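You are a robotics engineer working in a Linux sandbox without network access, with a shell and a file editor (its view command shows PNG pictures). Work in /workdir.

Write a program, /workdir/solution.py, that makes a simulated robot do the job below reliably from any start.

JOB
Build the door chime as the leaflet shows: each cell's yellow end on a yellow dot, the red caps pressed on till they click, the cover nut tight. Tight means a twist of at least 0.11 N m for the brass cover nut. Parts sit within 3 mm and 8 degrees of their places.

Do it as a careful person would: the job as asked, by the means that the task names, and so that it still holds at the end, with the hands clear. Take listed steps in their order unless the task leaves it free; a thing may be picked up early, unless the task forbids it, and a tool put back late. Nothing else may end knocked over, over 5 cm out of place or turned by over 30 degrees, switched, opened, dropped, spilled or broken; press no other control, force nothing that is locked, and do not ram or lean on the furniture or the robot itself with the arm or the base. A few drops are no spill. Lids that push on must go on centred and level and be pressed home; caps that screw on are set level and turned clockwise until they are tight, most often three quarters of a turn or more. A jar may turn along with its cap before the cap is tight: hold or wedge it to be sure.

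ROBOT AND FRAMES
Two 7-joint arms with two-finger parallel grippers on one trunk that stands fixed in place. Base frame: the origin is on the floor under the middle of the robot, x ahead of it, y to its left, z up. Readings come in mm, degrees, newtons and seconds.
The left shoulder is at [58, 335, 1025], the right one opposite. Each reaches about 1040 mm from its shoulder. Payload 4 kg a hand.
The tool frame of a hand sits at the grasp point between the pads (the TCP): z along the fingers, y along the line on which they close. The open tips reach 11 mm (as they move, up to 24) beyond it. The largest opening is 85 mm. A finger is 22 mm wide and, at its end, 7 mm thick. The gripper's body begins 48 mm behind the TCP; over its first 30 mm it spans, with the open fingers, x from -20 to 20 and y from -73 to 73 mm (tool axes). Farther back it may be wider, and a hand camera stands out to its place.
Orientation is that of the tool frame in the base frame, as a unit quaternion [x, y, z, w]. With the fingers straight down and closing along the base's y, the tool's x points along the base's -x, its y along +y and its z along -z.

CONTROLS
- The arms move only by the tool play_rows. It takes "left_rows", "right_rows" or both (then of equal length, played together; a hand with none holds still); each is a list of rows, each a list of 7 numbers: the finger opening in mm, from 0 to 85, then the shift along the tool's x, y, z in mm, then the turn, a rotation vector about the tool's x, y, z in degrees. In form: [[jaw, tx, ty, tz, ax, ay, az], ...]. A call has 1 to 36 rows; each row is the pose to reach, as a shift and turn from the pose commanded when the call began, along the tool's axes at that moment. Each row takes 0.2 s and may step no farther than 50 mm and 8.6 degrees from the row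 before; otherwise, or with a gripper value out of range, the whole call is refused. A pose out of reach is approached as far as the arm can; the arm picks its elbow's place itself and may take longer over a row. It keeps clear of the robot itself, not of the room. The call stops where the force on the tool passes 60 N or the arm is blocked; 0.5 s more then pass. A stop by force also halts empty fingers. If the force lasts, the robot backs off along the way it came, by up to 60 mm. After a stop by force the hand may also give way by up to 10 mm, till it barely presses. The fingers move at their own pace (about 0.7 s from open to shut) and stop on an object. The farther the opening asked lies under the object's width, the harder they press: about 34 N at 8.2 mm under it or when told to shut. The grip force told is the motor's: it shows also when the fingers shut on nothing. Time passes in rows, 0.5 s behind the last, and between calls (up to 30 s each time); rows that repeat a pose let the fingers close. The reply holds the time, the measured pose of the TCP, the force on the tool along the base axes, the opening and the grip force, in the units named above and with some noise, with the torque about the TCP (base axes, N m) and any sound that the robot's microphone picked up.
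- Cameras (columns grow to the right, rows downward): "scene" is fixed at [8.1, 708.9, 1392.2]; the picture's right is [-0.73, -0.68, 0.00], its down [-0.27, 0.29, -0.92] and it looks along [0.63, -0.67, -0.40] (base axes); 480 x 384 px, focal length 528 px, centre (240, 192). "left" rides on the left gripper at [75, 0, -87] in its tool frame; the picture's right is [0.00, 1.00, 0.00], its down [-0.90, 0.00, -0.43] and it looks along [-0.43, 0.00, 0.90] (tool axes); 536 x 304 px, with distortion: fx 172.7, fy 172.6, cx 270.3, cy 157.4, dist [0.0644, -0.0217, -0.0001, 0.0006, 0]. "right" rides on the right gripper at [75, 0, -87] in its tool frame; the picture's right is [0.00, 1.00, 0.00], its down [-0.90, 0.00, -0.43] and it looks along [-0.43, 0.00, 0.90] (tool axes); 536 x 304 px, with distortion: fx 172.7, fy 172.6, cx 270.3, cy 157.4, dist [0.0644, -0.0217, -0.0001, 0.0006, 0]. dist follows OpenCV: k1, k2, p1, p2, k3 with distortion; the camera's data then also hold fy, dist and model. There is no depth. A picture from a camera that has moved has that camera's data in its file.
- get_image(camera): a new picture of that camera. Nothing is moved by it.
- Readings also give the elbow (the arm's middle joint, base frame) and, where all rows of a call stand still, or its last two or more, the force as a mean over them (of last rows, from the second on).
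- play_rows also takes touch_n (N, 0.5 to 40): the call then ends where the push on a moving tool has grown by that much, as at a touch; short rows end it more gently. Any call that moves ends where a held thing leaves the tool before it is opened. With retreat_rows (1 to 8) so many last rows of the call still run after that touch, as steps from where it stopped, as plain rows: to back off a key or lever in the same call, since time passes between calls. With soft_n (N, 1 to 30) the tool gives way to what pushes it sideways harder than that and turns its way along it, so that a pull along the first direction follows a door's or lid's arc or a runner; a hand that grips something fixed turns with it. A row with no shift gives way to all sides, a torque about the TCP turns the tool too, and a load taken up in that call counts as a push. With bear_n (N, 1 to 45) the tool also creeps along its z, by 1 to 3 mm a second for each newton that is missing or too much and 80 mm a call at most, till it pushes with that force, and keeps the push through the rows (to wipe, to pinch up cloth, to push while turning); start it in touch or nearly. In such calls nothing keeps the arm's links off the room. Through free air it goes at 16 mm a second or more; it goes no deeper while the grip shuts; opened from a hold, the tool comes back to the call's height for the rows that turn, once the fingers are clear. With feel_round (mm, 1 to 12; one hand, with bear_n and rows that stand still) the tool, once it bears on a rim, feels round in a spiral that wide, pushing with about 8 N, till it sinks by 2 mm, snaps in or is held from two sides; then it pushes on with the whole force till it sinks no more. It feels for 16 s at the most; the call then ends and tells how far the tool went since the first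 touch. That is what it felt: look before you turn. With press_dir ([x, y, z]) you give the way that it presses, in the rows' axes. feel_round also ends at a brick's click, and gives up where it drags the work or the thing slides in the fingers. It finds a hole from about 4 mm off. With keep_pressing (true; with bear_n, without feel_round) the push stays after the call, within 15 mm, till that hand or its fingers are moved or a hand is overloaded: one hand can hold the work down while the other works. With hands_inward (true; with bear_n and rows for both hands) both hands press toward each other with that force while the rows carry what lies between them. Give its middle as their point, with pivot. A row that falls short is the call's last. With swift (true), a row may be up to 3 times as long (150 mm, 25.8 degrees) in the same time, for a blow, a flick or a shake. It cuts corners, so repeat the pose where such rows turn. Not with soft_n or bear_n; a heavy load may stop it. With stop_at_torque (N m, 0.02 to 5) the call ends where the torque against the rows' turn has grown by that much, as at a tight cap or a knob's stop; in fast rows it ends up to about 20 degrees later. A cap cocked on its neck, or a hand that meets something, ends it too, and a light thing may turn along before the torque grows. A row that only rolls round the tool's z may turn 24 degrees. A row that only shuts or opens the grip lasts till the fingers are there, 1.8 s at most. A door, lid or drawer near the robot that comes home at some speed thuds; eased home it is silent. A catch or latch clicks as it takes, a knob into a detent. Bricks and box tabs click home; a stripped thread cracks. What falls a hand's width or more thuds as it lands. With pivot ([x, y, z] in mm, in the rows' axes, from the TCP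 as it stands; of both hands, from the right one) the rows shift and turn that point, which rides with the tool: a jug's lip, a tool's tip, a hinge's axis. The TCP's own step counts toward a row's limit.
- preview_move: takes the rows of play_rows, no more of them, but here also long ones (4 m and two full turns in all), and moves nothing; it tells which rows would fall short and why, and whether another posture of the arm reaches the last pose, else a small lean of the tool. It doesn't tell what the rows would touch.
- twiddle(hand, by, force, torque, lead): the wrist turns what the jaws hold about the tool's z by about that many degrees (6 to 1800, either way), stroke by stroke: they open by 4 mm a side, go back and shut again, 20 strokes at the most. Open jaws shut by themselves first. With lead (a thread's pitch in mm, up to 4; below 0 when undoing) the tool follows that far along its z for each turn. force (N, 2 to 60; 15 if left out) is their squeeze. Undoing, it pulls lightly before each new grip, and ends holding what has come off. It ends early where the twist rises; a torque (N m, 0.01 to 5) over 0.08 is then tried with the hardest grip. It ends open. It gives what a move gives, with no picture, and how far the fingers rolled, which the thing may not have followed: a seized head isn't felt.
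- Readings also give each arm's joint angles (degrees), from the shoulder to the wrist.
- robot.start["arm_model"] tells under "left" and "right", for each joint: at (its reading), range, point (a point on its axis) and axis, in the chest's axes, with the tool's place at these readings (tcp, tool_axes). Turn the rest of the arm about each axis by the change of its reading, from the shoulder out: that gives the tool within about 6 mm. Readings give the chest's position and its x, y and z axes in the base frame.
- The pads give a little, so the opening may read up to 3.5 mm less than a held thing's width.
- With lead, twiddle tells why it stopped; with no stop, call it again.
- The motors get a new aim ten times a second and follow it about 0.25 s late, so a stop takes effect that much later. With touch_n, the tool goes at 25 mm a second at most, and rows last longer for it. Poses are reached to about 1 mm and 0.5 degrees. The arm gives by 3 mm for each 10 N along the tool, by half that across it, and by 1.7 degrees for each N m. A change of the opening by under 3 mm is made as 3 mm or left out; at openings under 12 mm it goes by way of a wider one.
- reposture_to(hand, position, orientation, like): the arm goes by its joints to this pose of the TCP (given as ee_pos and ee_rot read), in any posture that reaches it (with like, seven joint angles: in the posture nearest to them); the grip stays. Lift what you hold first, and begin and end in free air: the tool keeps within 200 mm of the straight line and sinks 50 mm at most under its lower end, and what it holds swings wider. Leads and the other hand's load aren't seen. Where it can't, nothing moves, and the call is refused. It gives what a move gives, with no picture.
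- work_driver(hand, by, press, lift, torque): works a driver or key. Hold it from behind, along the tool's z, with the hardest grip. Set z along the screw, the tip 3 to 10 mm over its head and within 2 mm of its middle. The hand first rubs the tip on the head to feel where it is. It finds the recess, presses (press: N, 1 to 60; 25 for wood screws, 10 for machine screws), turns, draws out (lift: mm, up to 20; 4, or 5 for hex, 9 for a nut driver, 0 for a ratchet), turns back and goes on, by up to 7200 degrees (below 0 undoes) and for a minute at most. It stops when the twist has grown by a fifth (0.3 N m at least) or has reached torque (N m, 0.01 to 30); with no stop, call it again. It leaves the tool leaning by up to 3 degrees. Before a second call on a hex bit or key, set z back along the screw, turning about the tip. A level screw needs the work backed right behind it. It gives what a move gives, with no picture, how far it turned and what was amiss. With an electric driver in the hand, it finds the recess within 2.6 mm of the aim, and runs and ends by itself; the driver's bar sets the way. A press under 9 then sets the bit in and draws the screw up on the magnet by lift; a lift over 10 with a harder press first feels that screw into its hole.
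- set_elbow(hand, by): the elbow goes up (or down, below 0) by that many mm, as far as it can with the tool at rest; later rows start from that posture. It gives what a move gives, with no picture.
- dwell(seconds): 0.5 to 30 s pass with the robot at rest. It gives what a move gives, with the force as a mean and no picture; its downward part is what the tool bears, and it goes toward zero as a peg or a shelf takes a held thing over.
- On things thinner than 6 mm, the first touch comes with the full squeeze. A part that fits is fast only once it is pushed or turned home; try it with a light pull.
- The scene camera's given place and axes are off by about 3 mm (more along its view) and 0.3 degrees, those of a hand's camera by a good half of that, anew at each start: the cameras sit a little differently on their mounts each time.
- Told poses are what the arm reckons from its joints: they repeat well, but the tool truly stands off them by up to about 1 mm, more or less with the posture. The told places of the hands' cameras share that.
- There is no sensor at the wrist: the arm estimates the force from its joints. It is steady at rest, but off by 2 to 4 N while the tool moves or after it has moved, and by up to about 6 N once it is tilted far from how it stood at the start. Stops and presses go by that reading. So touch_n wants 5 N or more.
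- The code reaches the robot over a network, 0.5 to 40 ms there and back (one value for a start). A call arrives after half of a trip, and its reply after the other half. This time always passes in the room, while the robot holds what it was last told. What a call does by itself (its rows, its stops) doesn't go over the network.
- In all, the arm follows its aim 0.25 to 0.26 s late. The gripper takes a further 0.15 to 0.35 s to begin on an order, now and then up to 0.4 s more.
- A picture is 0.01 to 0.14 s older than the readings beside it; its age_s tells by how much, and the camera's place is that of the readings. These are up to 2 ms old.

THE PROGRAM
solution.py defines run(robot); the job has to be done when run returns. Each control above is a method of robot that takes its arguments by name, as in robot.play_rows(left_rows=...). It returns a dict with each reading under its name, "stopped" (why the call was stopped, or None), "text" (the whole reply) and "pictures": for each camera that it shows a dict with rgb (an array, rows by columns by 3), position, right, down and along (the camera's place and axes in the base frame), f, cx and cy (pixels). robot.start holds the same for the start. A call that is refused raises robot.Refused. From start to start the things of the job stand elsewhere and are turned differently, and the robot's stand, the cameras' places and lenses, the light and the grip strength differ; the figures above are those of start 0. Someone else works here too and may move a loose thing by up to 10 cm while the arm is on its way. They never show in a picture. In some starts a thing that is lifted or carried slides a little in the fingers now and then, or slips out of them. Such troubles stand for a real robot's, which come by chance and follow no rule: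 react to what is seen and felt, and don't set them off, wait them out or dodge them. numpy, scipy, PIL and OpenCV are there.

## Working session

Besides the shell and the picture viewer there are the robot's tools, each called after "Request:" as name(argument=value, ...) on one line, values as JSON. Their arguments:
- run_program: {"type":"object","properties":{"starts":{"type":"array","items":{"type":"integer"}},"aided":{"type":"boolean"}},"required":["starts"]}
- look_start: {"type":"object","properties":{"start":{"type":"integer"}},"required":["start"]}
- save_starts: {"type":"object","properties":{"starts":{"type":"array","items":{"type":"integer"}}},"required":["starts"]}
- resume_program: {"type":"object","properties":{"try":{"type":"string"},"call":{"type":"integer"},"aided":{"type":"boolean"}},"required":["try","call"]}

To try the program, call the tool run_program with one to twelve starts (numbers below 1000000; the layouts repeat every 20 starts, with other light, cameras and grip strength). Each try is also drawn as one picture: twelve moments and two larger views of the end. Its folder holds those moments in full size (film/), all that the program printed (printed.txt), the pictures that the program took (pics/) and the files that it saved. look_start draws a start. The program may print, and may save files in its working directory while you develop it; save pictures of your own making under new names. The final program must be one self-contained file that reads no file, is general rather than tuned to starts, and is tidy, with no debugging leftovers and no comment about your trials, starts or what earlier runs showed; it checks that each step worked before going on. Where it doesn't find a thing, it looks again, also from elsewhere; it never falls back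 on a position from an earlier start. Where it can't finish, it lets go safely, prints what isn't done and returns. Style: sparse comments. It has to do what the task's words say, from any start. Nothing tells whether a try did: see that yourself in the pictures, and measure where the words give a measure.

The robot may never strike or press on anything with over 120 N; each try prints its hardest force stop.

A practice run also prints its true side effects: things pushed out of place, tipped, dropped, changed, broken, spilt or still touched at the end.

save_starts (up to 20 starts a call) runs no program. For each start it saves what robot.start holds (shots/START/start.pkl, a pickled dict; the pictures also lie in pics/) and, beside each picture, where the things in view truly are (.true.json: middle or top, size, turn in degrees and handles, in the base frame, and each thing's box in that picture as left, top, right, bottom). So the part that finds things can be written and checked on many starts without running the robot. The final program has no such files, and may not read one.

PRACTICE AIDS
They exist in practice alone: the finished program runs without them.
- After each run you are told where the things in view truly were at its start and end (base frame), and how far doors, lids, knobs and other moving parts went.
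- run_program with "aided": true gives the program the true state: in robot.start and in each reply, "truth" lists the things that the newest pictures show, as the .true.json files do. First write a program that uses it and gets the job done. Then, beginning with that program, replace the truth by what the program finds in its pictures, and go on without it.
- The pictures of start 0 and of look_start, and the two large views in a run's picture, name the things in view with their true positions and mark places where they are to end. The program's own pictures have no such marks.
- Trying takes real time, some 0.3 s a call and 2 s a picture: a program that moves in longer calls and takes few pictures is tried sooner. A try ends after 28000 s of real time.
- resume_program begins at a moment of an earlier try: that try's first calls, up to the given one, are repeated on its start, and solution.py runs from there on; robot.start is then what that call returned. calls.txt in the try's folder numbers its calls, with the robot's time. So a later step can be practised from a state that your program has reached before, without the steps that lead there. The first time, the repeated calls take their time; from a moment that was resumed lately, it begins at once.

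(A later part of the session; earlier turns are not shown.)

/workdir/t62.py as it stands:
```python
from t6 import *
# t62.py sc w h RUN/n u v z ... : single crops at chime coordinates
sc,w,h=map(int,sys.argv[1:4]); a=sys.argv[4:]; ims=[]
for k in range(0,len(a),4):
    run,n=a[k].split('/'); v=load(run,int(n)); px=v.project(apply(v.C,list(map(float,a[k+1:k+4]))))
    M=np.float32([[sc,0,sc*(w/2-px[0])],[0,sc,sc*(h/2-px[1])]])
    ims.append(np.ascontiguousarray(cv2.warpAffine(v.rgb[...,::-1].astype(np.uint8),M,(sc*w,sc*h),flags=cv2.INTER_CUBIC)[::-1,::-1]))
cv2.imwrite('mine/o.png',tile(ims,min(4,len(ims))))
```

View /workdir/mine/o.png

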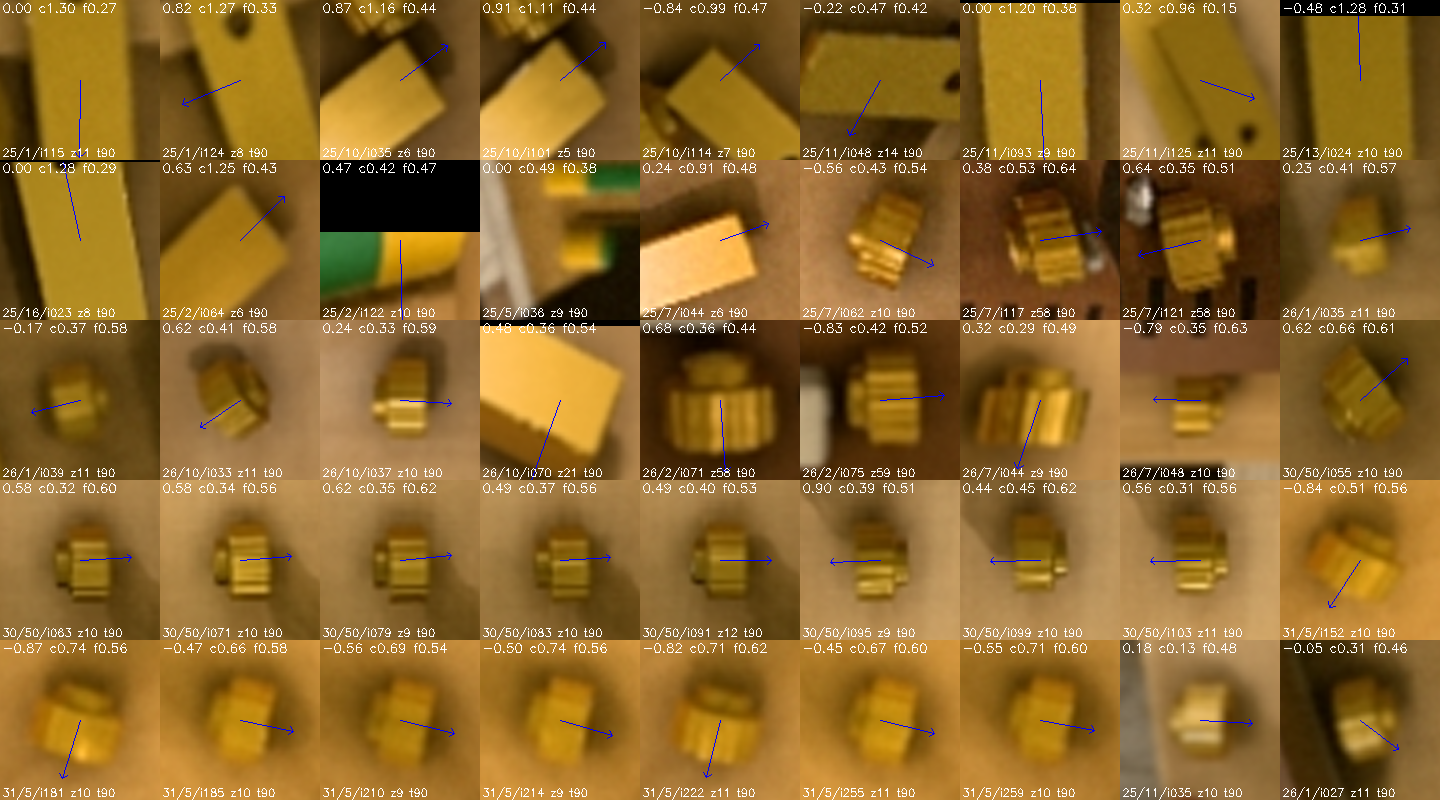

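```bash
cd /workdir && python3 t62.py 3 130 130 032_start17/2 -30 0 11 032_start17/41 -30 0 20 032_start17/39 -30 0 20 032_start17/43 -30 0 20 032_start16/75 -30 0 20 032_start16/76 -30 0 20 032_start16/77 -30 0 20 032_start16/78 -30 0 20
```

```text
(no output)
```

View /workdir/mine/o.png

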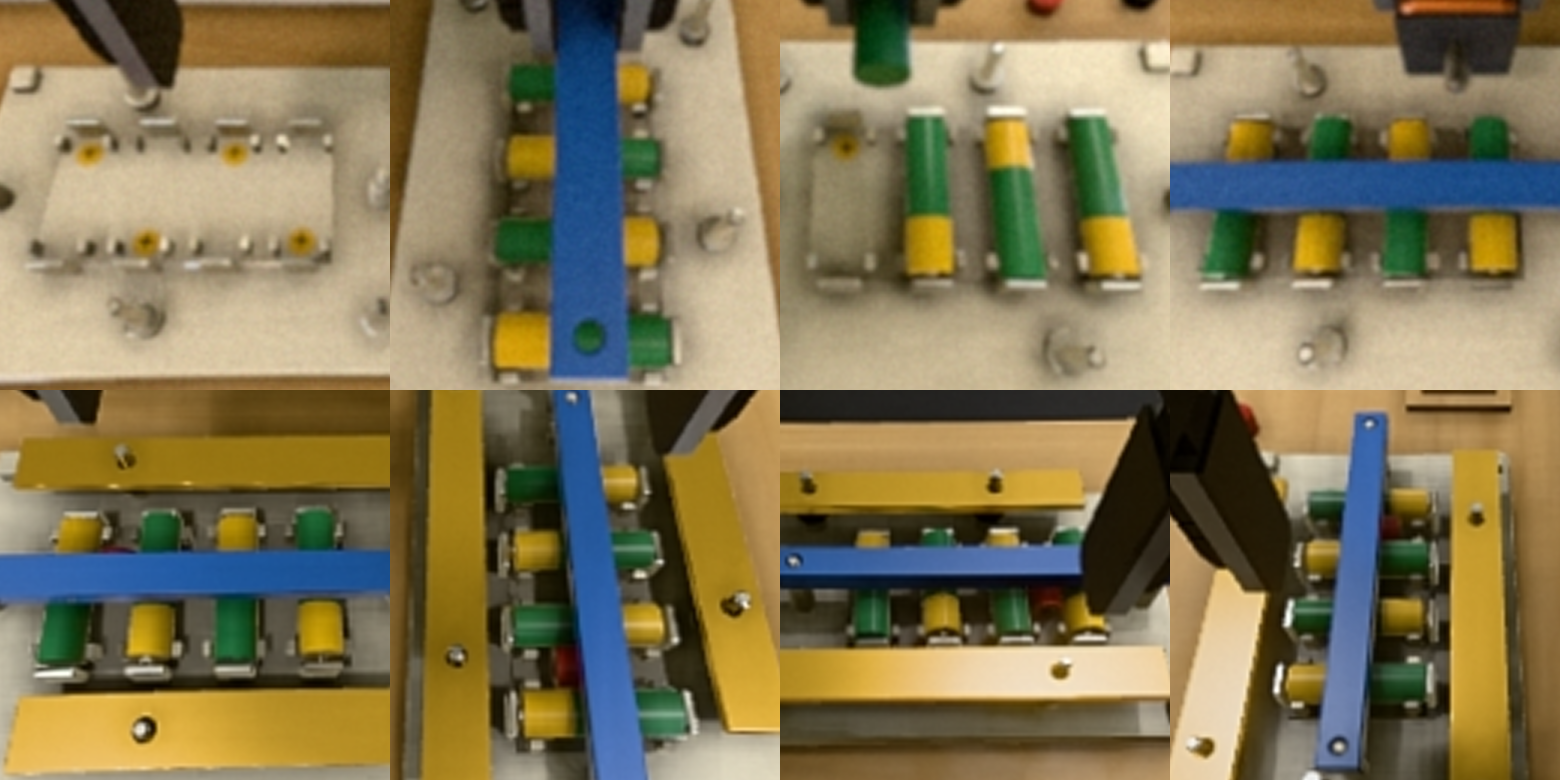

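```bash
cd /workdir && ls && wc -l src/*.py && cat build.sh && cat src/d_job.py
```

```text
__pycache__
an.sh
bar_base.txt
bar_cases.txt
bar_new.txt
build.sh
clamp_base.txt
clamp_cases.txt
clamp_new.txt
coil_base.txt
coil_cases.txt
coil_new.txt
col.py
e.py
ed.py
geo.py
lay.py
leaf.py
lg.sh
lib0.py
loc.py
met1.py
met2.py
met3.py
met4.py
met5.py
mine
nut_cases.txt
nut_x.pkl
nut_x.txt
pics
rc.sh
rc2.sh
res.sh
runs
shots
side.txt
sm.sh
solution.py
src
src_008
src_010
src_011
src_017
src_020
src_022
src_023
src_026
src_031
start0
t1.py
t10.py
t11.py
t12.py
t13.py
t14.py
t15.py
t16.py
t17.py
t18.py
t19.py
t2.py
t20.py
t21.py
t22.py
t23.py
t24.py
t25.py
t26.py
t27.py
t28.py
t3.py
t30.py
t31.py
t32.py
t33.py
t34.py
t35.py
t36.py
t37.py
t38.py
t39.py
t4.py
t40.py
t41.py
t42.py
t43.py
t44.py
t45.py
t46.py
t47.py
t48.py
t5.py
t50.py
t51.py
t52.py
t53.py
t54.py
t55.py
t56.py
t57.py
t58.py
t59.py
t6.py
t60.py
t61.py
t62.py
t7.py
t8.py
t9.py
tile.py
v.py
x1.py
x2.py
x3.py
x4.py
x5.py
xinj.py
xnut.py
xp.py
xp2.py
xr.py
xs.py
xw.py
  292 src/a_vision.py
  346 src/b_parts.py
  193 src/c_hand.py
  816 src/d_job.py
   47 src/z_debug.py
 1694 total
#!/bin/bash
# ./build.sh [final] [extra.py]
cd /workdir
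if [ "$1" = final ]; then cat src/a_*.py src/b_*.py src/c_*.py src/d_*.py | grep -v '#D$' | sed -E 's/^    (.*)  #F$/\1/' > solution.py
else cat src/a_*.py src/b_*.py src/c_*.py src/d_*.py src/z_debug.py $@ > solution.py; fi
python3 -m py_compile solution.py && wc -l solution.py


# ---------------------------------------------------------------- the job

TRANSIT, LANE, EDGE, BACK, WALL = 72.0, 45.0, -135.0, 306.0, 490.0
# Places in the chime's frame, and the hand's pitch, from which the bench is looked over.
OVERVIEWS = {"left": [(-170, -10, 130, 0), (-340, -10, 130, 0), (-420, 130, 170, 25), (-260, 90, 160, 20)],
             "right": [(0, -20, 130, 0), (170, -10, 130, 0), (290, -10, 130, 0), (280, 130, 180, 25),
                       (190, 130, 180, 25)]}
FIXTURES = ([(pose(), (230, 125, PLATE_TOP)), (pose(STUD_X), (10, 10, STUD_TOP))]
            + [(pose(-30, 23.5 * j), (105, 11, 20)) for j in (-1, 1)]
            + [(pose(x, y * j), (10, 10, 14)) for x, y in ((-105.5, 53), (105.5, 53), (78, 18), (102, 18)) for j in (-1, 1)]
            + [(pose(x, y), (8, 8, PIN_TOP)) for x, y in (*PINS, (-102.5, 0), (42.5, 0))])
KIT = {COVER: 1, LONG_BAR: 1, SHORT_BAR: 1, CLAMP: 1, COIL: 1, CELL: 4, CAP: 4, GROMMET: 4, NUT: 1}
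# Heights over its seat: where a part first meets the chime, where it counts as in, where it is sent;
# and the push that it may get.
SEATING = {CELL: (9, 6, -6, 25), CLAMP: (9.5, 2.5, -3, 10), COIL: (8, 2.5, -3, 8), GROMMET: (22, 2.5, -2, 14),
           LONG_BAR: (12, 4, 2, 10), SHORT_BAR: (12, 4, 2, 10), CAP: (8, 4, -3, 14), COVER: (17, 2.5, -3, 12),
           NUT: (5.6, 2.3, -6, 8)}
# How far over its seat a part may stand once it is pressed, and the hardest press that it may get.
PRESSES = {CELL: (1, 38), CLAMP: (1.5, 15), COIL: (1.5, 15), GROMMET: (2, 5), LONG_BAR: (1.5, 12),
           SHORT_BAR: (1.5, 12), CAP: (0.5, 45), COVER: (1.5, 15), NUT: (2.5, -9)}
COVER_SEAT, NUT_SEAT = pose(z=PLATE_TOP), pose(STUD_X, 0, 47)
THREAD, TIGHT = 6.7, 0.17


class Failure(Exception):
    pass


class Blocked(Failure):
    pass


def aligned(T, other):
    """T, or T turned half round, whichever is more like the other pose."""
    return T @ pose(yaw=180 * (T[:3, 0] @ other[:3, 0] < 0))


def distances(points, T, size):
    p = apply(inv(T), points) - [0, 0, size[2] / 2]
    return np.linalg.norm(np.maximum(np.abs(p) - np.divide(size, 2), 0), axis=-1)


class Job:
    def __init__(self, robot):
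        self.robot = robot
        self.left, self.right = Hand(robot, "left"), Hand(robot, "right")
        self.active = self.chime = self.bench = self.sides = None
        self.leaflets, self.racks, self.homes = [], [], {}
        self.random = np.random.default_rng(0)
        self.needed = dict(KIT)
        self.loose = {part: [] for part in KIT}
        self.measured = None
        self.todo, self.built, self.misses = [], [], []

    # ------------------------------------------------------------ getting about

    def park(self, hand):
        y = 400 if hand is self.left else -330
        if self.chime is not None:
            y = self.chime[1, 3] + (430 if hand is self.left else -310)
        goal = hand.facing(pose(400, y, hand.shoulder[2] + 80), 0 if hand is self.left else -60)
        if hand.chime is None:
            hand.raise_elbow()
            hand.move(goal)
        else:
            self.travel(hand, goal, above=50)

    def use(self, hand):
        if self.active not in (None, hand):
            self.park(self.active)
        self.active = hand

    def cruise(self, hand):
        """The TCP's height over the bench at which fingers and load pass over everything."""
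        if not hand.load:
            return TRANSIT + TIPS
        underside = apply(inv(hand.grip), box(*hand.load.size[:2], 0, 0))
        return TRANSIT + max(TIPS, hand.grip[2, 3], -underside[:, 2].min())

    def unwind(self, hand):
        """Sets the arm's posture right, high over the bench's front."""
        H = pose(430, hand.sign * np.clip(hand.sign * hand.aim[1, 3], 100, 270), hand.shoulder[2] + 90)
        H = hand.facing(H, hand.bearing(H) + hand.sign * hand.roll(hand.aim))
        hand.move(*self.route(hand, H, 50, LANE), touch_n=20)
        if np.linalg.norm(hand.at[:3, 3] - H[:3, 3]) < 60:
            with suppress(self.robot.Refused):
                hand.unwind()

    def route(self, hand, goal, above, lane):
        """Poses that lead to goal above everything on the bench, keeping in front of the leaflet."""
        C = hand.chime if self.bench is None else self.bench
        turn = abs(hand.coordinates(goal)[6] - hand.coordinates(hand.aim)[6])
        if hand.load:
            lane = min(lane, 75 - hand.load.size[0 if turn > 25 else 1] / 2)
        ends = []
        for H in (hand.aim, goal):
            _, v, w = apply(inv(C), H[:3, 3])
            lifted = raised(H, max(0, self.cruise(hand) + above - w))
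            # Turning a steeply tilted hand would swing the elbow out.
            turning = lifted if tilt_of(H) < 27 else pose(*lifted[:3, 3], yaw_of(H))
            ends.append([lifted, pose(*C[:3, 1] * min(0, lane - v)) @ turning])
        way = ends[0] + ends[1][::-1]
        if apart(hand.aim, goal) < 40 and turn < 20 and not above:
            way = [raised(H, max(hand.aim[2, 3], goal[2, 3]) - H[2, 3]) for H in (hand.aim, goal)]
        elif hand.load and hand.load.size[1] < 100:
            way = self.skim(hand, way, above, min(hand.aim[2, 3], goal[2, 3]))
        return [hand.leaned(H) for H in way + [goal]]

    def skim(self, hand, way, above, lowest):
        """The way, lowered to what is needed to carry the load clear: a part that slips should not fall far."""
        way = [posed(p) for p in hand.steps(way[0], way[1:], 25)]
        points = np.array([apply(H, np.vstack([hand.outline(), envelope(hand.gap)])) for H in way])
        bench = [(self.bench, (2000, 2000, 10)), (self.bench @ pose(-600), (420, 600, 50))]
        boxes, drops = self.obstacles() + self.leaflets + bench, np.zeros(len(way))
        for _ in range(6):
            lowered = points - np.outer(drops, [0, 0, 1])[:, None]
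            drops += np.maximum(np.min([distances(lowered, *b).min(1) for b in boxes], axis=0) - 15 - above, 0)
        drops = np.clip(ndimage.minimum_filter1d(drops, 3), 0, [max(H[2, 3] - lowest, 0) for H in way])
        return [raised(H, -drop) for H, drop in zip(way, drops)]

    def wrist_out(self, H):
        """How far the wrist stands towards the side wall."""
        return apply(inv(self.bench) @ H, [0, 0, WRIST])[0]

    def travel(self, hand, goal, above=0, lane=LANE, jaw=None, rest=2):
        hand.raise_elbow()
        wary = self.bench is not None and max(map(self.wrist_out, (hand.aim, goal))) > WALL - 175
        for again in range(3):
            if hand.wound_up() and apart(hand.aim, goal) > 40 or hand.joints[5] < 0 or again == 2:
                self.unwind(hand)
            care = {"touch_n": 15} if again else {}
            if not hand.move(*self.route(hand, goal, above + 40 * bool(again), lane), jaw=jaw, rest=rest,
                             step=32 if hand.load else 45, wary=wary, **care):
                return
        raise Blocked("the hand's way is blocked")

    def obstacles(self, ignore=None):
        boxes = [(self.chime @ T, size) for T, size in FIXTURES]
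        things = [(part, self.chime @ seat) for part, seat in self.built]
        things += [(part, T) for part in KIT for T in self.likely(part) if T is not ignore]
        for part, T in things:
            under = T[2, 3] - self.chime[2, 3]
            shapes = [(T, (230, 125, 39)), (T @ pose(-26), (96, 24, 51))] if part is COVER else [(T, part.size)]
            boxes += [(raised(P, -under), np.add(size, [0, 0, under])) for P, size in shapes]
        return boxes

    def crowding(self, poses, gap, ignore):
        """A cost for each pose of a hand that comes near other things, or near a grip that has just failed."""
        points = np.array([apply(H, envelope(gap)) for H in poses])
        u, v, w = np.moveaxis(apply(inv(self.bench), points), -1, 0)
        cost = 40 * np.maximum(0, -w.min(1)) + 8 * np.maximum(0, np.maximum(u - WALL, v - BACK).max(1))
        for T, (length, width, height) in self.obstacles(ignore):
            if np.linalg.norm(points[:, 0] - T[:3, 3], axis=1).min() < 250:
                cost += 40 * np.maximum(3 - distances(points, T, (length, width, height - 3)).min(1), 0)
        for leaflet in self.leaflets:
            room = distances(points, *leaflet)
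            cost += 8 * np.maximum(16 - room.min(1), 0) + 10 * (room == 0).sum(1)
        for miss in self.misses:
            cost += [150 * np.exp(-(apart(H, miss) / 6) ** 2 - (wrap(yaw_of(H) - yaw_of(miss), 180) / 25) ** 2)
                     for H in poses]
        return cost

    # ------------------------------------------------------------ finding the way round

    def find_chime(self, hand):
        hand.raise_elbow()
        for x, y in ((400, -70), (480, -70), (400, -220), (400, 80)):
            hand.move(hand.facing(pose(x, y, hand.shoulder[2] + 90)), jaw=85, rest=2)
            view = hand.look()
            for z in hand.shoulder[2] - np.array([120, 150, 90, 180]):
                for rough, in candidates(view, PLATE, np.array([x + 80, y, z]), 280):
                    fit = lying([view], PLATE, rough, 8, 30)
                    fit = lying([view], PLATE, fit.pose, 4, 10)
                    if fit.score > 0.7 and fit.support > 60:
                        return aligned(fit.pose, pose(yaw=-90) if self.chime is None else self.chime)
        raise Failure("the chime's base was not found")

    def calibrate(self, hand):
        """Views the base from four sides and feels its height, then fits it and the camera's mount."""
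        self.use(hand)
        for again in range(3):
            C = hand.chime = self.find_chime(hand) if again or self.chime is None else self.chime
            views = []
            for k in range(4):
                self.travel(hand, hand.facing(C @ pose(-30 * hand.sign, 0, 105)) @ pose(yaw=hand.sign * 90 * k), jaw=85)
                views.append(hand.look())
            _, C, score = fit_mount(views, lying(views, PLATE, C, 12, 30).pose)
            log("plate", untwist(inv(hand.chime) @ C), score)  #D
            if score < 0.6:
                continue
            bed = pose(*apply(C, [-30, 0, BED_TOP + TIPS]), yaw_of(hand.aim))
            self.travel(hand, raised(bed, 25), jaw=0)
            self.touch(hand, raised(bed, -20), slack=35)
            mount, C, score = fit_mount(views, raised(C, hand.at[2, 3] - bed[2, 3]))
            hand.rise(60)
            log("mount", hand.side, mount, untwist(C), score)  #D
            if abs(mount[:3]).max() < 12 and score > 0.6:
                hand.mount, hand.chime = mount, C
                return views
        raise Failure("the chime's base could not be measured")

    def touch(self, hand, goal, slack=1e9, force=7, step=10):
        """Moves towards goal until the hand meets something within slack of it."""
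        for _ in range(3):
            stopped = hand.move(goal, step=step, touch_n=force)
            if not stopped or np.linalg.norm(hand.at[:3, 3] - goal[:3, 3]) < slack:
                break
        return stopped

    def read_dots(self, views):
        """Turns the chime's frame so that the dots lie in the cradles, and tells each one's side."""
        def yellow(C):
            return np.array([[np.mean([share(view, "brass", apply(C, cylinder(5, BED_TOP, BED_TOP, x, y)))
                                       for view in views]) for y in (-DOT_Y, DOT_Y)] for x in CRADLES])

        turn = max(pose(), pose(yaw=180), key=lambda T: np.ptp(yellow(self.right.chime @ T), axis=1).sum())
        self.chime = self.right.chime = self.right.chime @ turn
        log("dots", yellow(self.chime).tolist())  #D
        return np.where(yellow(self.chime).argmax(1), 1, -1)

    def overviews(self, hand, shift=0):
        self.use(hand)
        views = []
        for u, v, w, pitch in OVERVIEWS[hand.side]:
            H = hand.facing(self.bench @ pose(u + shift, v, w)) @ pitched(-pitch)
            self.travel(hand, H, jaw=85, lane=130 if hand.aim[2, 3] > H[2, 3] - 55 else LANE)
            views.append(hand.look())
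        return views

    def find_leaflets(self, views):
        """Leaning boxes for the leaflets, from the white along their feet."""
        us, vs = np.arange(-640, 320, 4), np.arange(80, 170, 2)
        grid = apply(self.bench, np.dstack([*np.meshgrid(us, vs), np.zeros((len(vs), len(us)))]))
        white, count = 0, 1e-6
        for view in views:
            colour, seen = view.colours_at(grid)
            seen &= np.linalg.norm(grid - view.eye, axis=2) < 400
            white, count = white + likeness(colour, "white") * seen, count + seen
        white = white / count > 0.4
        foot = int(np.argmax(white[:, us > -300].sum(1) > 50))
        runs = ndimage.label(ndimage.binary_closing(white[max(foot - 4, 0):foot + 5].any(0), np.ones(5)))[0]
        for run, in ndimage.find_objects(runs):
            u0, u1 = us[run][0] - 2, us[run][-1] + 2
            if u1 - u0 > 60:
                T = self.bench @ pose((u0 + u1) / 2, vs[foot] - 3) @ rolled(-23)
                self.leaflets.append((T @ pose(0, 100, -100), (u1 - u0, 200, 400)))
                log("leaflet", u0, u1, vs[foot])  #D

    def likely(self, part):
        return self.loose[part][:self.needed[part]]

    def pages(self):
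        return [apply(T, box(length, 0, 100, height, 0, -width / 2)) for T, (length, width, height) in self.leaflets]

    def on_bench(self, T):
        u, v, _ = apply(inv(self.bench), T[:3, 3])
        return abs(u) < WALL and EDGE + 3 < v < BACK

    def spot(self, view, part, centre, radius):
        """Sightings of loose parts of this kind: those on the bench and on no other known thing."""
< truncated lines 401-656 >
...rts = [pose(*middle + [0, 0, radius + TIPS], yaw) @ pose(x, y)
                  for yaw in range(0, 360, 30) for x in (-7, 0, 7) for y in (-4, 0, 4)]
        options = []
        for angle in np.radians(np.arange(0, 360, 15)):
            way = np.outer([0, 5, 10, 15, 20], [np.cos(angle), np.sin(angle), 0])
            room = np.min([distances(middle + way, *box) for box in self.obstacles() if box[0][2, 3] + box[1][2] > middle[2]], axis=0)
            costs = sum(self.crowding([pose(*shift) @ H for H in starts], 0, None) for shift in way[::2])
            costs += [hand.strain(H) + 3 * apart(H, pose(*middle)) for H in starts]
            options.append((costs.min() + 1000 * np.sum(1 / (room + 1)) + self.random.uniform(0, 30), starts[costs.argmin()], way[-1]))
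        cost, H, shift = min(options, key=lambda option: option[0])
        log("NUDGE", cost, untwist(inv(self.chime) @ H), self.chime[:3, :3].T @ shift)  #D
        self.travel(hand, raised(H, 20), above=15, jaw=0)
        self.touch(hand, raised(H, -5), slack=12, force=5, step=2)
        hand.move(raised(hand.aim, -2), pose(*shift) @ raised(hand.aim, -2), step=3, touch_n=20)
        hand.rise(25)

    def seat_under(self, part, T):
        """The open seat that a part at T has gone into, if any."""
        deep = 6 if part is CELL else SEATING[part][0] - 1
        for seat in (seat for p, seat in self.todo if p is part):
            off = inv(self.chime @ seat) @ T
            turn = wrap(yaw_of(off), part.period) if part.period else 0
            if apart(off, pose()) < 4 and off[2, 3] < deep and tilt_of(off) < 15 and abs(turn) < 10:
                return seat
        return None

    def recover(self, part, place):
        """Looks for a stray part around a place and sees to it that it lies well. Tells whether there was one."""
        radius = 170
        for _ in range(14):
            with suppress(Slipped, Blocked):
                if self.active.pinches():
                    self.lay(self.active, self.active.origin)
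                    place = self.active.at
                views, T = self.inspect(part, place, radius)
                if T is None:
                    return False
                if apart(T, place) > 60:
                    place, radius = T, 60
                    continue
                self.measured = self.resting(views, part, T)
                if self.measured is not None:
                    self.loose[part].insert(0, self.measured)
                    return True
                seat = self.seat_under(part, T)
                if seat is not None and self.press(self.active, part, seat):
                    return True
                if part is CELL and self.seat_under(part, T @ pose(yaw=180)) is not None:
                    raise Failure("a cell is stuck in a cradle the wrong way round")
                self.retrieve(self.active, part, T)
            place, radius = self.active.at, 170
        raise Failure(f"a {part.name} lies where it cannot be got at")

    # ------------------------------------------------------------ putting it in

    def track(self, hand, view):
        """Follows the base, which stands loose. Returns how far it has moved, None if it is not seen."""
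        carried = [solids_of(hand.load, hand.at @ inv(hand.grip))] if hand.load else []

        def measure(C):
            if not self.needed[COVER]:
                return lying([view.without(carried)], COVER, C @ COVER_SEAT, 5, 1)
            solids = [solids_of(part, C @ T) for part, T in self.built]
            return Fit([view.without(solids + carried)], PLATE.shape, C, [3, 3, 0, 0, 0, 1.5], 7)

        fit = measure(hand.chime)
        log("chime", untwist(inv(hand.chime) @ fit.pose)[[0, 1, 5]], fit.score, fit.support, fit.sigma[[0, 1, 5]], fit.swell)  #D
        if fit.score < 0.6:
            rough = candidates(view.without(carried), PLATE, hand.chime[:3, 3], 130)
            fit = max([fit] + [measure(measure(aligned(T, hand.chime)).pose) for T, in rough], key=lambda f: f.score)
        if fit.score < 0.6 or fit.sigma[:2].max() > 0.4:
            return None
        x, y, _, _, _, yaw = untwist(inv(hand.chime) @ fit.pose)
        for owner in (self, self.left, self.right):
            owner.chime = owner.chime @ pose(x, y, 0, yaw)
        return np.hypot(x, y) + abs(yaw)

    def watch(self, hand, H):
        """Looks at the base from over its middle, with the hand turned like H."""
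        if hand.load is COVER:
            self.travel(hand, raised(H, 55))
            TAG[0] = "offer cover"  #D
            return hand.look()
        yaw = yaw_of(inv(hand.chime) @ H)
        height = max(100, self.cruise(hand))
        for reach, up in ((40, 0), (40, 0), (20, 30), (0, 60), (40, 0)):
            self.travel(hand, hand.chime @ pose(0, reach * np.sin(np.radians(yaw)), height + up, yaw))
            TAG[0] = "offer " + (hand.load.name if hand.load else "")  #D
            view = hand.look()
            moved = self.track(hand, view)
            if moved is not None and moved < 10:
                return view
        raise Failure("the chime's base went out of sight")

    def check_grip(self, hand, view):
        """Measures how the part sits in the fingers. Tells whether that is still known well."""
        part, T = hand.load, hand.at @ inv(hand.grip)
        fit = Fit([view], part.held or part.shape, T, part.play, 4)
        shift = untwist(inv(T) @ fit.pose)
        log("held", shift, fit.score, fit.support, fit.sigma, shows(view, part, fit.pose))  #D
        plain = fit.support > 100 and fit.score > 0.6
        likely = fit.score > 0.3 and shows(view, part, fit.pose) and abs(shift).max() < (5 if part.period else 2)
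        if plain or likely:
            hand.grip = inv(fit.pose) @ hand.at
        return plain or likely

    def approach(self, hand, goal, entry):
        """Comes down in short steps, each of which corrects the last one's error."""
        over = raised(goal, entry + 9)
        hand.move(raised(over, max(0, hand.aim[2, 3] - over[2, 3])), over)
        for height in (6, 3.5, 1.5):
            hand.move(raised(goal, entry + height), step=3, rest=1)

    def tuck(self, hand, goal, seat):
        """Dips a cell's flat end into its cradle, draws it against the wall there and levels the cell."""
        end = hand.chime @ seat @ pose(-CELL.size[0] / 2)

        def at(shift, height, lean):
            return end @ twist([-shift, 0, height, 0, -lean, 0]) @ inv(end) @ goal

        self.approach(hand, at(-2, 0, 7), 9)
        hand.move(at(-2, 6, 7), step=2)
        if hand.at[2, 3] - at(-2, 6, 7)[2, 3] > 1.3:
            return None
        hand.move(at(1, 6, 7), at(1.3, 6.2, 3.5), at(1.6, 6.4, 0), at(2, 3, 0), step=1.2)
        return at(2, 0, 0)

    def lower(self, hand, goal):
        """Lowers the part, working it past an edge in small circles. Tells whether it went in."""
        _, inside, depth, push = SEATING[hand.load]
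        k = np.arange(1, 25)
        circles = np.interp(k, [0, 4, 20, 24], [0, 1, 1.8, 0]) * np.exp(1j * k * np.pi / 4)
        for again in range(3):
            if again:
                hand.move(*(pose(c.real, c.imag, height - 1.5 - n / 10) @ goal @ pose(yaw=0.5 * abs(c) * np.sin(2 * n))
                            for n, c in zip(k, circles)))
            hand.move(raised(goal, depth), step=2, touch_n=push)
            height = hand.at[2, 3] - goal[2, 3]
            log("DOWN" if height < inside else "STALL", hand.load.name, again, hand.chime[:3, :3].T @ (hand.at[:3, 3] - goal[:3, 3]), hand.force)  #D
            if height < inside:
                hand.move(hand.at)
                return True
        return False

    def turned(self, hand, seat):
        """Of the ways round in which the held part fits its seat, the easiest for the hand."""
        yaws = {360: (0,), 180: (0, 180), 0: (90, 75, 105, 60, 120, -90)}[hand.load.period]

        def effort(S):
            H = hand.chime @ S @ hand.grip
            return hand.strain(H) + bool(hand.load.period) * abs(wrap(yaw_of(H) - yaw_of(hand.aim))) / 10

        return min((seat @ pose(yaw=yaw) for yaw in yaws), key=effort)

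    def insert(self, hand, seat):
        """Brings the held part into its seat, and tells whether it went in."""
        entry = SEATING[hand.load][0]
        seat = self.turned(hand, seat)
        for _ in range(3):
            if not self.check_grip(hand, self.watch(hand, hand.chime @ seat @ hand.grip)):
                break
            goal = hand.chime @ seat @ hand.grip
            goal = hand.chime @ pose(*OFF.get(hand.load.name, lambda: (0, 0))()) @ inv(hand.chime) @ goal  #D
            if hand.load is CELL:
                # Its cradle grips it, so once it is in there it cannot be lifted without the base.
                tucked = self.tuck(hand, goal, seat)
                if tucked is not None:
                    hand.move(raised(tucked, -6), step=2, touch_n=25)
                    log("DOWN cell", hand.chime[:3, :3].T @ (hand.at[:3, 3] - tucked[:3, 3]), hand.force)  #D
                    hand.move(hand.at)
                    return True
            else:
                self.approach(hand, goal, entry)
                if self.lower(hand, goal):
                    return True
            TAG[0] = "stall"; hand.look()  #D
            hand.rise(entry + 5 + goal[2, 3] - hand.aim[2, 3], step=3)
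        return False

    def push_home(self, hand, part, seat):
        """Presses on the part until it is down or clicks. Returns how far it then stands over its seat."""
        force = PRESSES[part][1]
        top = apply(hand.chime @ seat, [part.grip_x, 0, part.size[2]])
        over = hand.leaned(pose(*top + [0, 0, TIPS + 16], yaw_of(hand.aim)))
        self.travel(hand, over, jaw=8 if part is GROMMET else 0, rest=4)
        hand.move(raised(over, -23), step=2.5, touch_n=8)
        for pushed in range(0, 49, 6):
            height = apply(hand.at, [0, 0, -TIPS])[2] - 0.15 * tilt_of(over) - top[2]
            log("PRESSED", part.name, pushed, height, hand.force, hand.clicks)  #D
            down = hand.clicks or height < -2.5 if part is CAP else height < 0.1
            if down or hand.force[2] > force or pushed == 48 or hand.move(raised(hand.aim, -6), step=3, rest=1):
                break
        if hand.pinches():
            hand.set_jaw(18)
        hand.rise(pushed + 16 - min(height, 0), step=10)
        return height

    def press(self, hand, part, seat):
        """Presses a part home and ticks its step off. Tells whether it went home."""
        for _ in range(3):
            height = self.push_home(hand, part, seat)
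            if abs(height + 1) < PRESSES[part][0] + 1 or part is CAP and hand.clicks:
                self.needed[part] -= 1
                self.built.append((part, seat))
                self.todo = [step for step in self.todo if step[1] is not seat]
                return True
            if part not in (CELL, CAP) or height < -2.5:
                break
            self.watch(hand, hand.aim)
        log("NOT HOME", height)  #D
        if part in (CELL, CAP) and -2.5 < height < 5:
            # Partly in, it would lift the base with it if it were taken out.
            raise Failure(f"a {part.name} could not be pressed home")
        return False

    def attempt(self, part, seat):
        with suppress(Slipped):
            hand = self.fetch(part, seat)
            if hand is None:
                return
            if self.insert(hand, seat):
                hand.set_jaw(part.width + (4 if part.period else 8))
                hand.move(raised(hand.aim, 8), hand.leaned(raised(hand.aim, part.size[2] - part.tips + 16)), step=8)
                if self.press(hand, part, seat):
                    return
        log("SLIPPED" if not self.active.load else "NOT IN", part.name)  #D
        self.recover(part, self.active.at)

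    def install(self, part, seat):
        """Keeps at it until one more part of this kind is in."""
        count, shifts = self.needed[part], [-60, 60, 0]
        for _ in range(16):
            if self.loose[part]:
                self.attempt(part, seat)
            elif shifts:
                self.search(part, shifts.pop())
            if self.needed[part] < count:
                return
        raise Failure(f"the {part.name} did not go into its place" if self.loose[part] else f"no {part.name} was found")

    # ------------------------------------------------------------ the steps

    def tighten(self, hand):
        yaw = hand.bearing(hand.aim) + hand.sign * (150 + 50 * hand.sign)
        height = THREAD
        for _ in range(8):
            self.travel(hand, pose(*apply(hand.chime @ NUT_SEAT, [0, 0, 55]), yaw), jaw=32)
            TAG[0] = "nut"  #D
            self.track(hand, hand.look())
            goal = pose(*apply(hand.chime @ NUT_SEAT, [0, 0, NUT.tips + TIPS]), yaw)
            self.approach(hand, raised(goal, height), 10)
            self.touch(hand, raised(goal, height), step=3)
            tight = hand.twiddle(720, TIGHT)
            height = float(np.clip(hand.at[2, 3] - goal[2, 3], 1, THREAD))
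            hand.move(raised(hand.aim, 24), jaw=32, step=8)
            if tight:
                height = self.push_home(hand, NUT, NUT_SEAT)
                TAG[0] = "tight"; hand.move(raised(hand.aim, 10), jaw=32, rest=3); self.track(hand, hand.look())  #D
                if abs(height) < 2:
                    return
        raise Failure("the nut is not tight")

    def steps(self):
        """The parts and their seats, in the leaflet's order."""
        return ([(CELL, pose(x, 0, BED_TOP, 90 * side)) for x, side in zip(CRADLES, self.sides)]
                + [(CLAMP, pose(-30, 0, 26)), (COIL, pose(90, 0, PLATE_TOP, 90))]
                + [(GROMMET, pose(x, y, COLLAR_TOP)) for x, y in PINS]
                + [(LONG_BAR, pose(0, 45, 24)), (SHORT_BAR, pose(0, -45, 24))]
                + [(CAP, pose(x, y, 28)) for x, y in PINS]
                + [(COVER, COVER_SEAT), (NUT, raised(NUT_SEAT, THREAD))])

    def build(self):
        if not restore(self):  #D
            self.prepare()  #F
        while self.todo:
            log("STEP", self.todo[0][0].name); dump(self, 1)  #D
            self.install(*self.todo[0])
        self.tighten(self.active)

    def finish(self):
        hand = self.active or self.right
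        if hand.load:
            self.lay(hand, hand.origin)
        if hand.chime is not None:
            self.park(hand)


def run(robot):
    job = Job(robot)
    try:
        job.build()
        print("The chime is built.")
    except (Failure, robot.Refused) as trouble:
        undone = [f"fit {count} x {part.name}" for part, count in job.needed.items() if count]
        print(f"Stopped: {trouble}. Not done: {', '.join(undone + ['tighten the nut'])}.")
    try:
        job.finish()
    except (Failure, Slipped, robot.Refused) as trouble:
        print(f"The hand could not be put aside: {trouble!r}")
```

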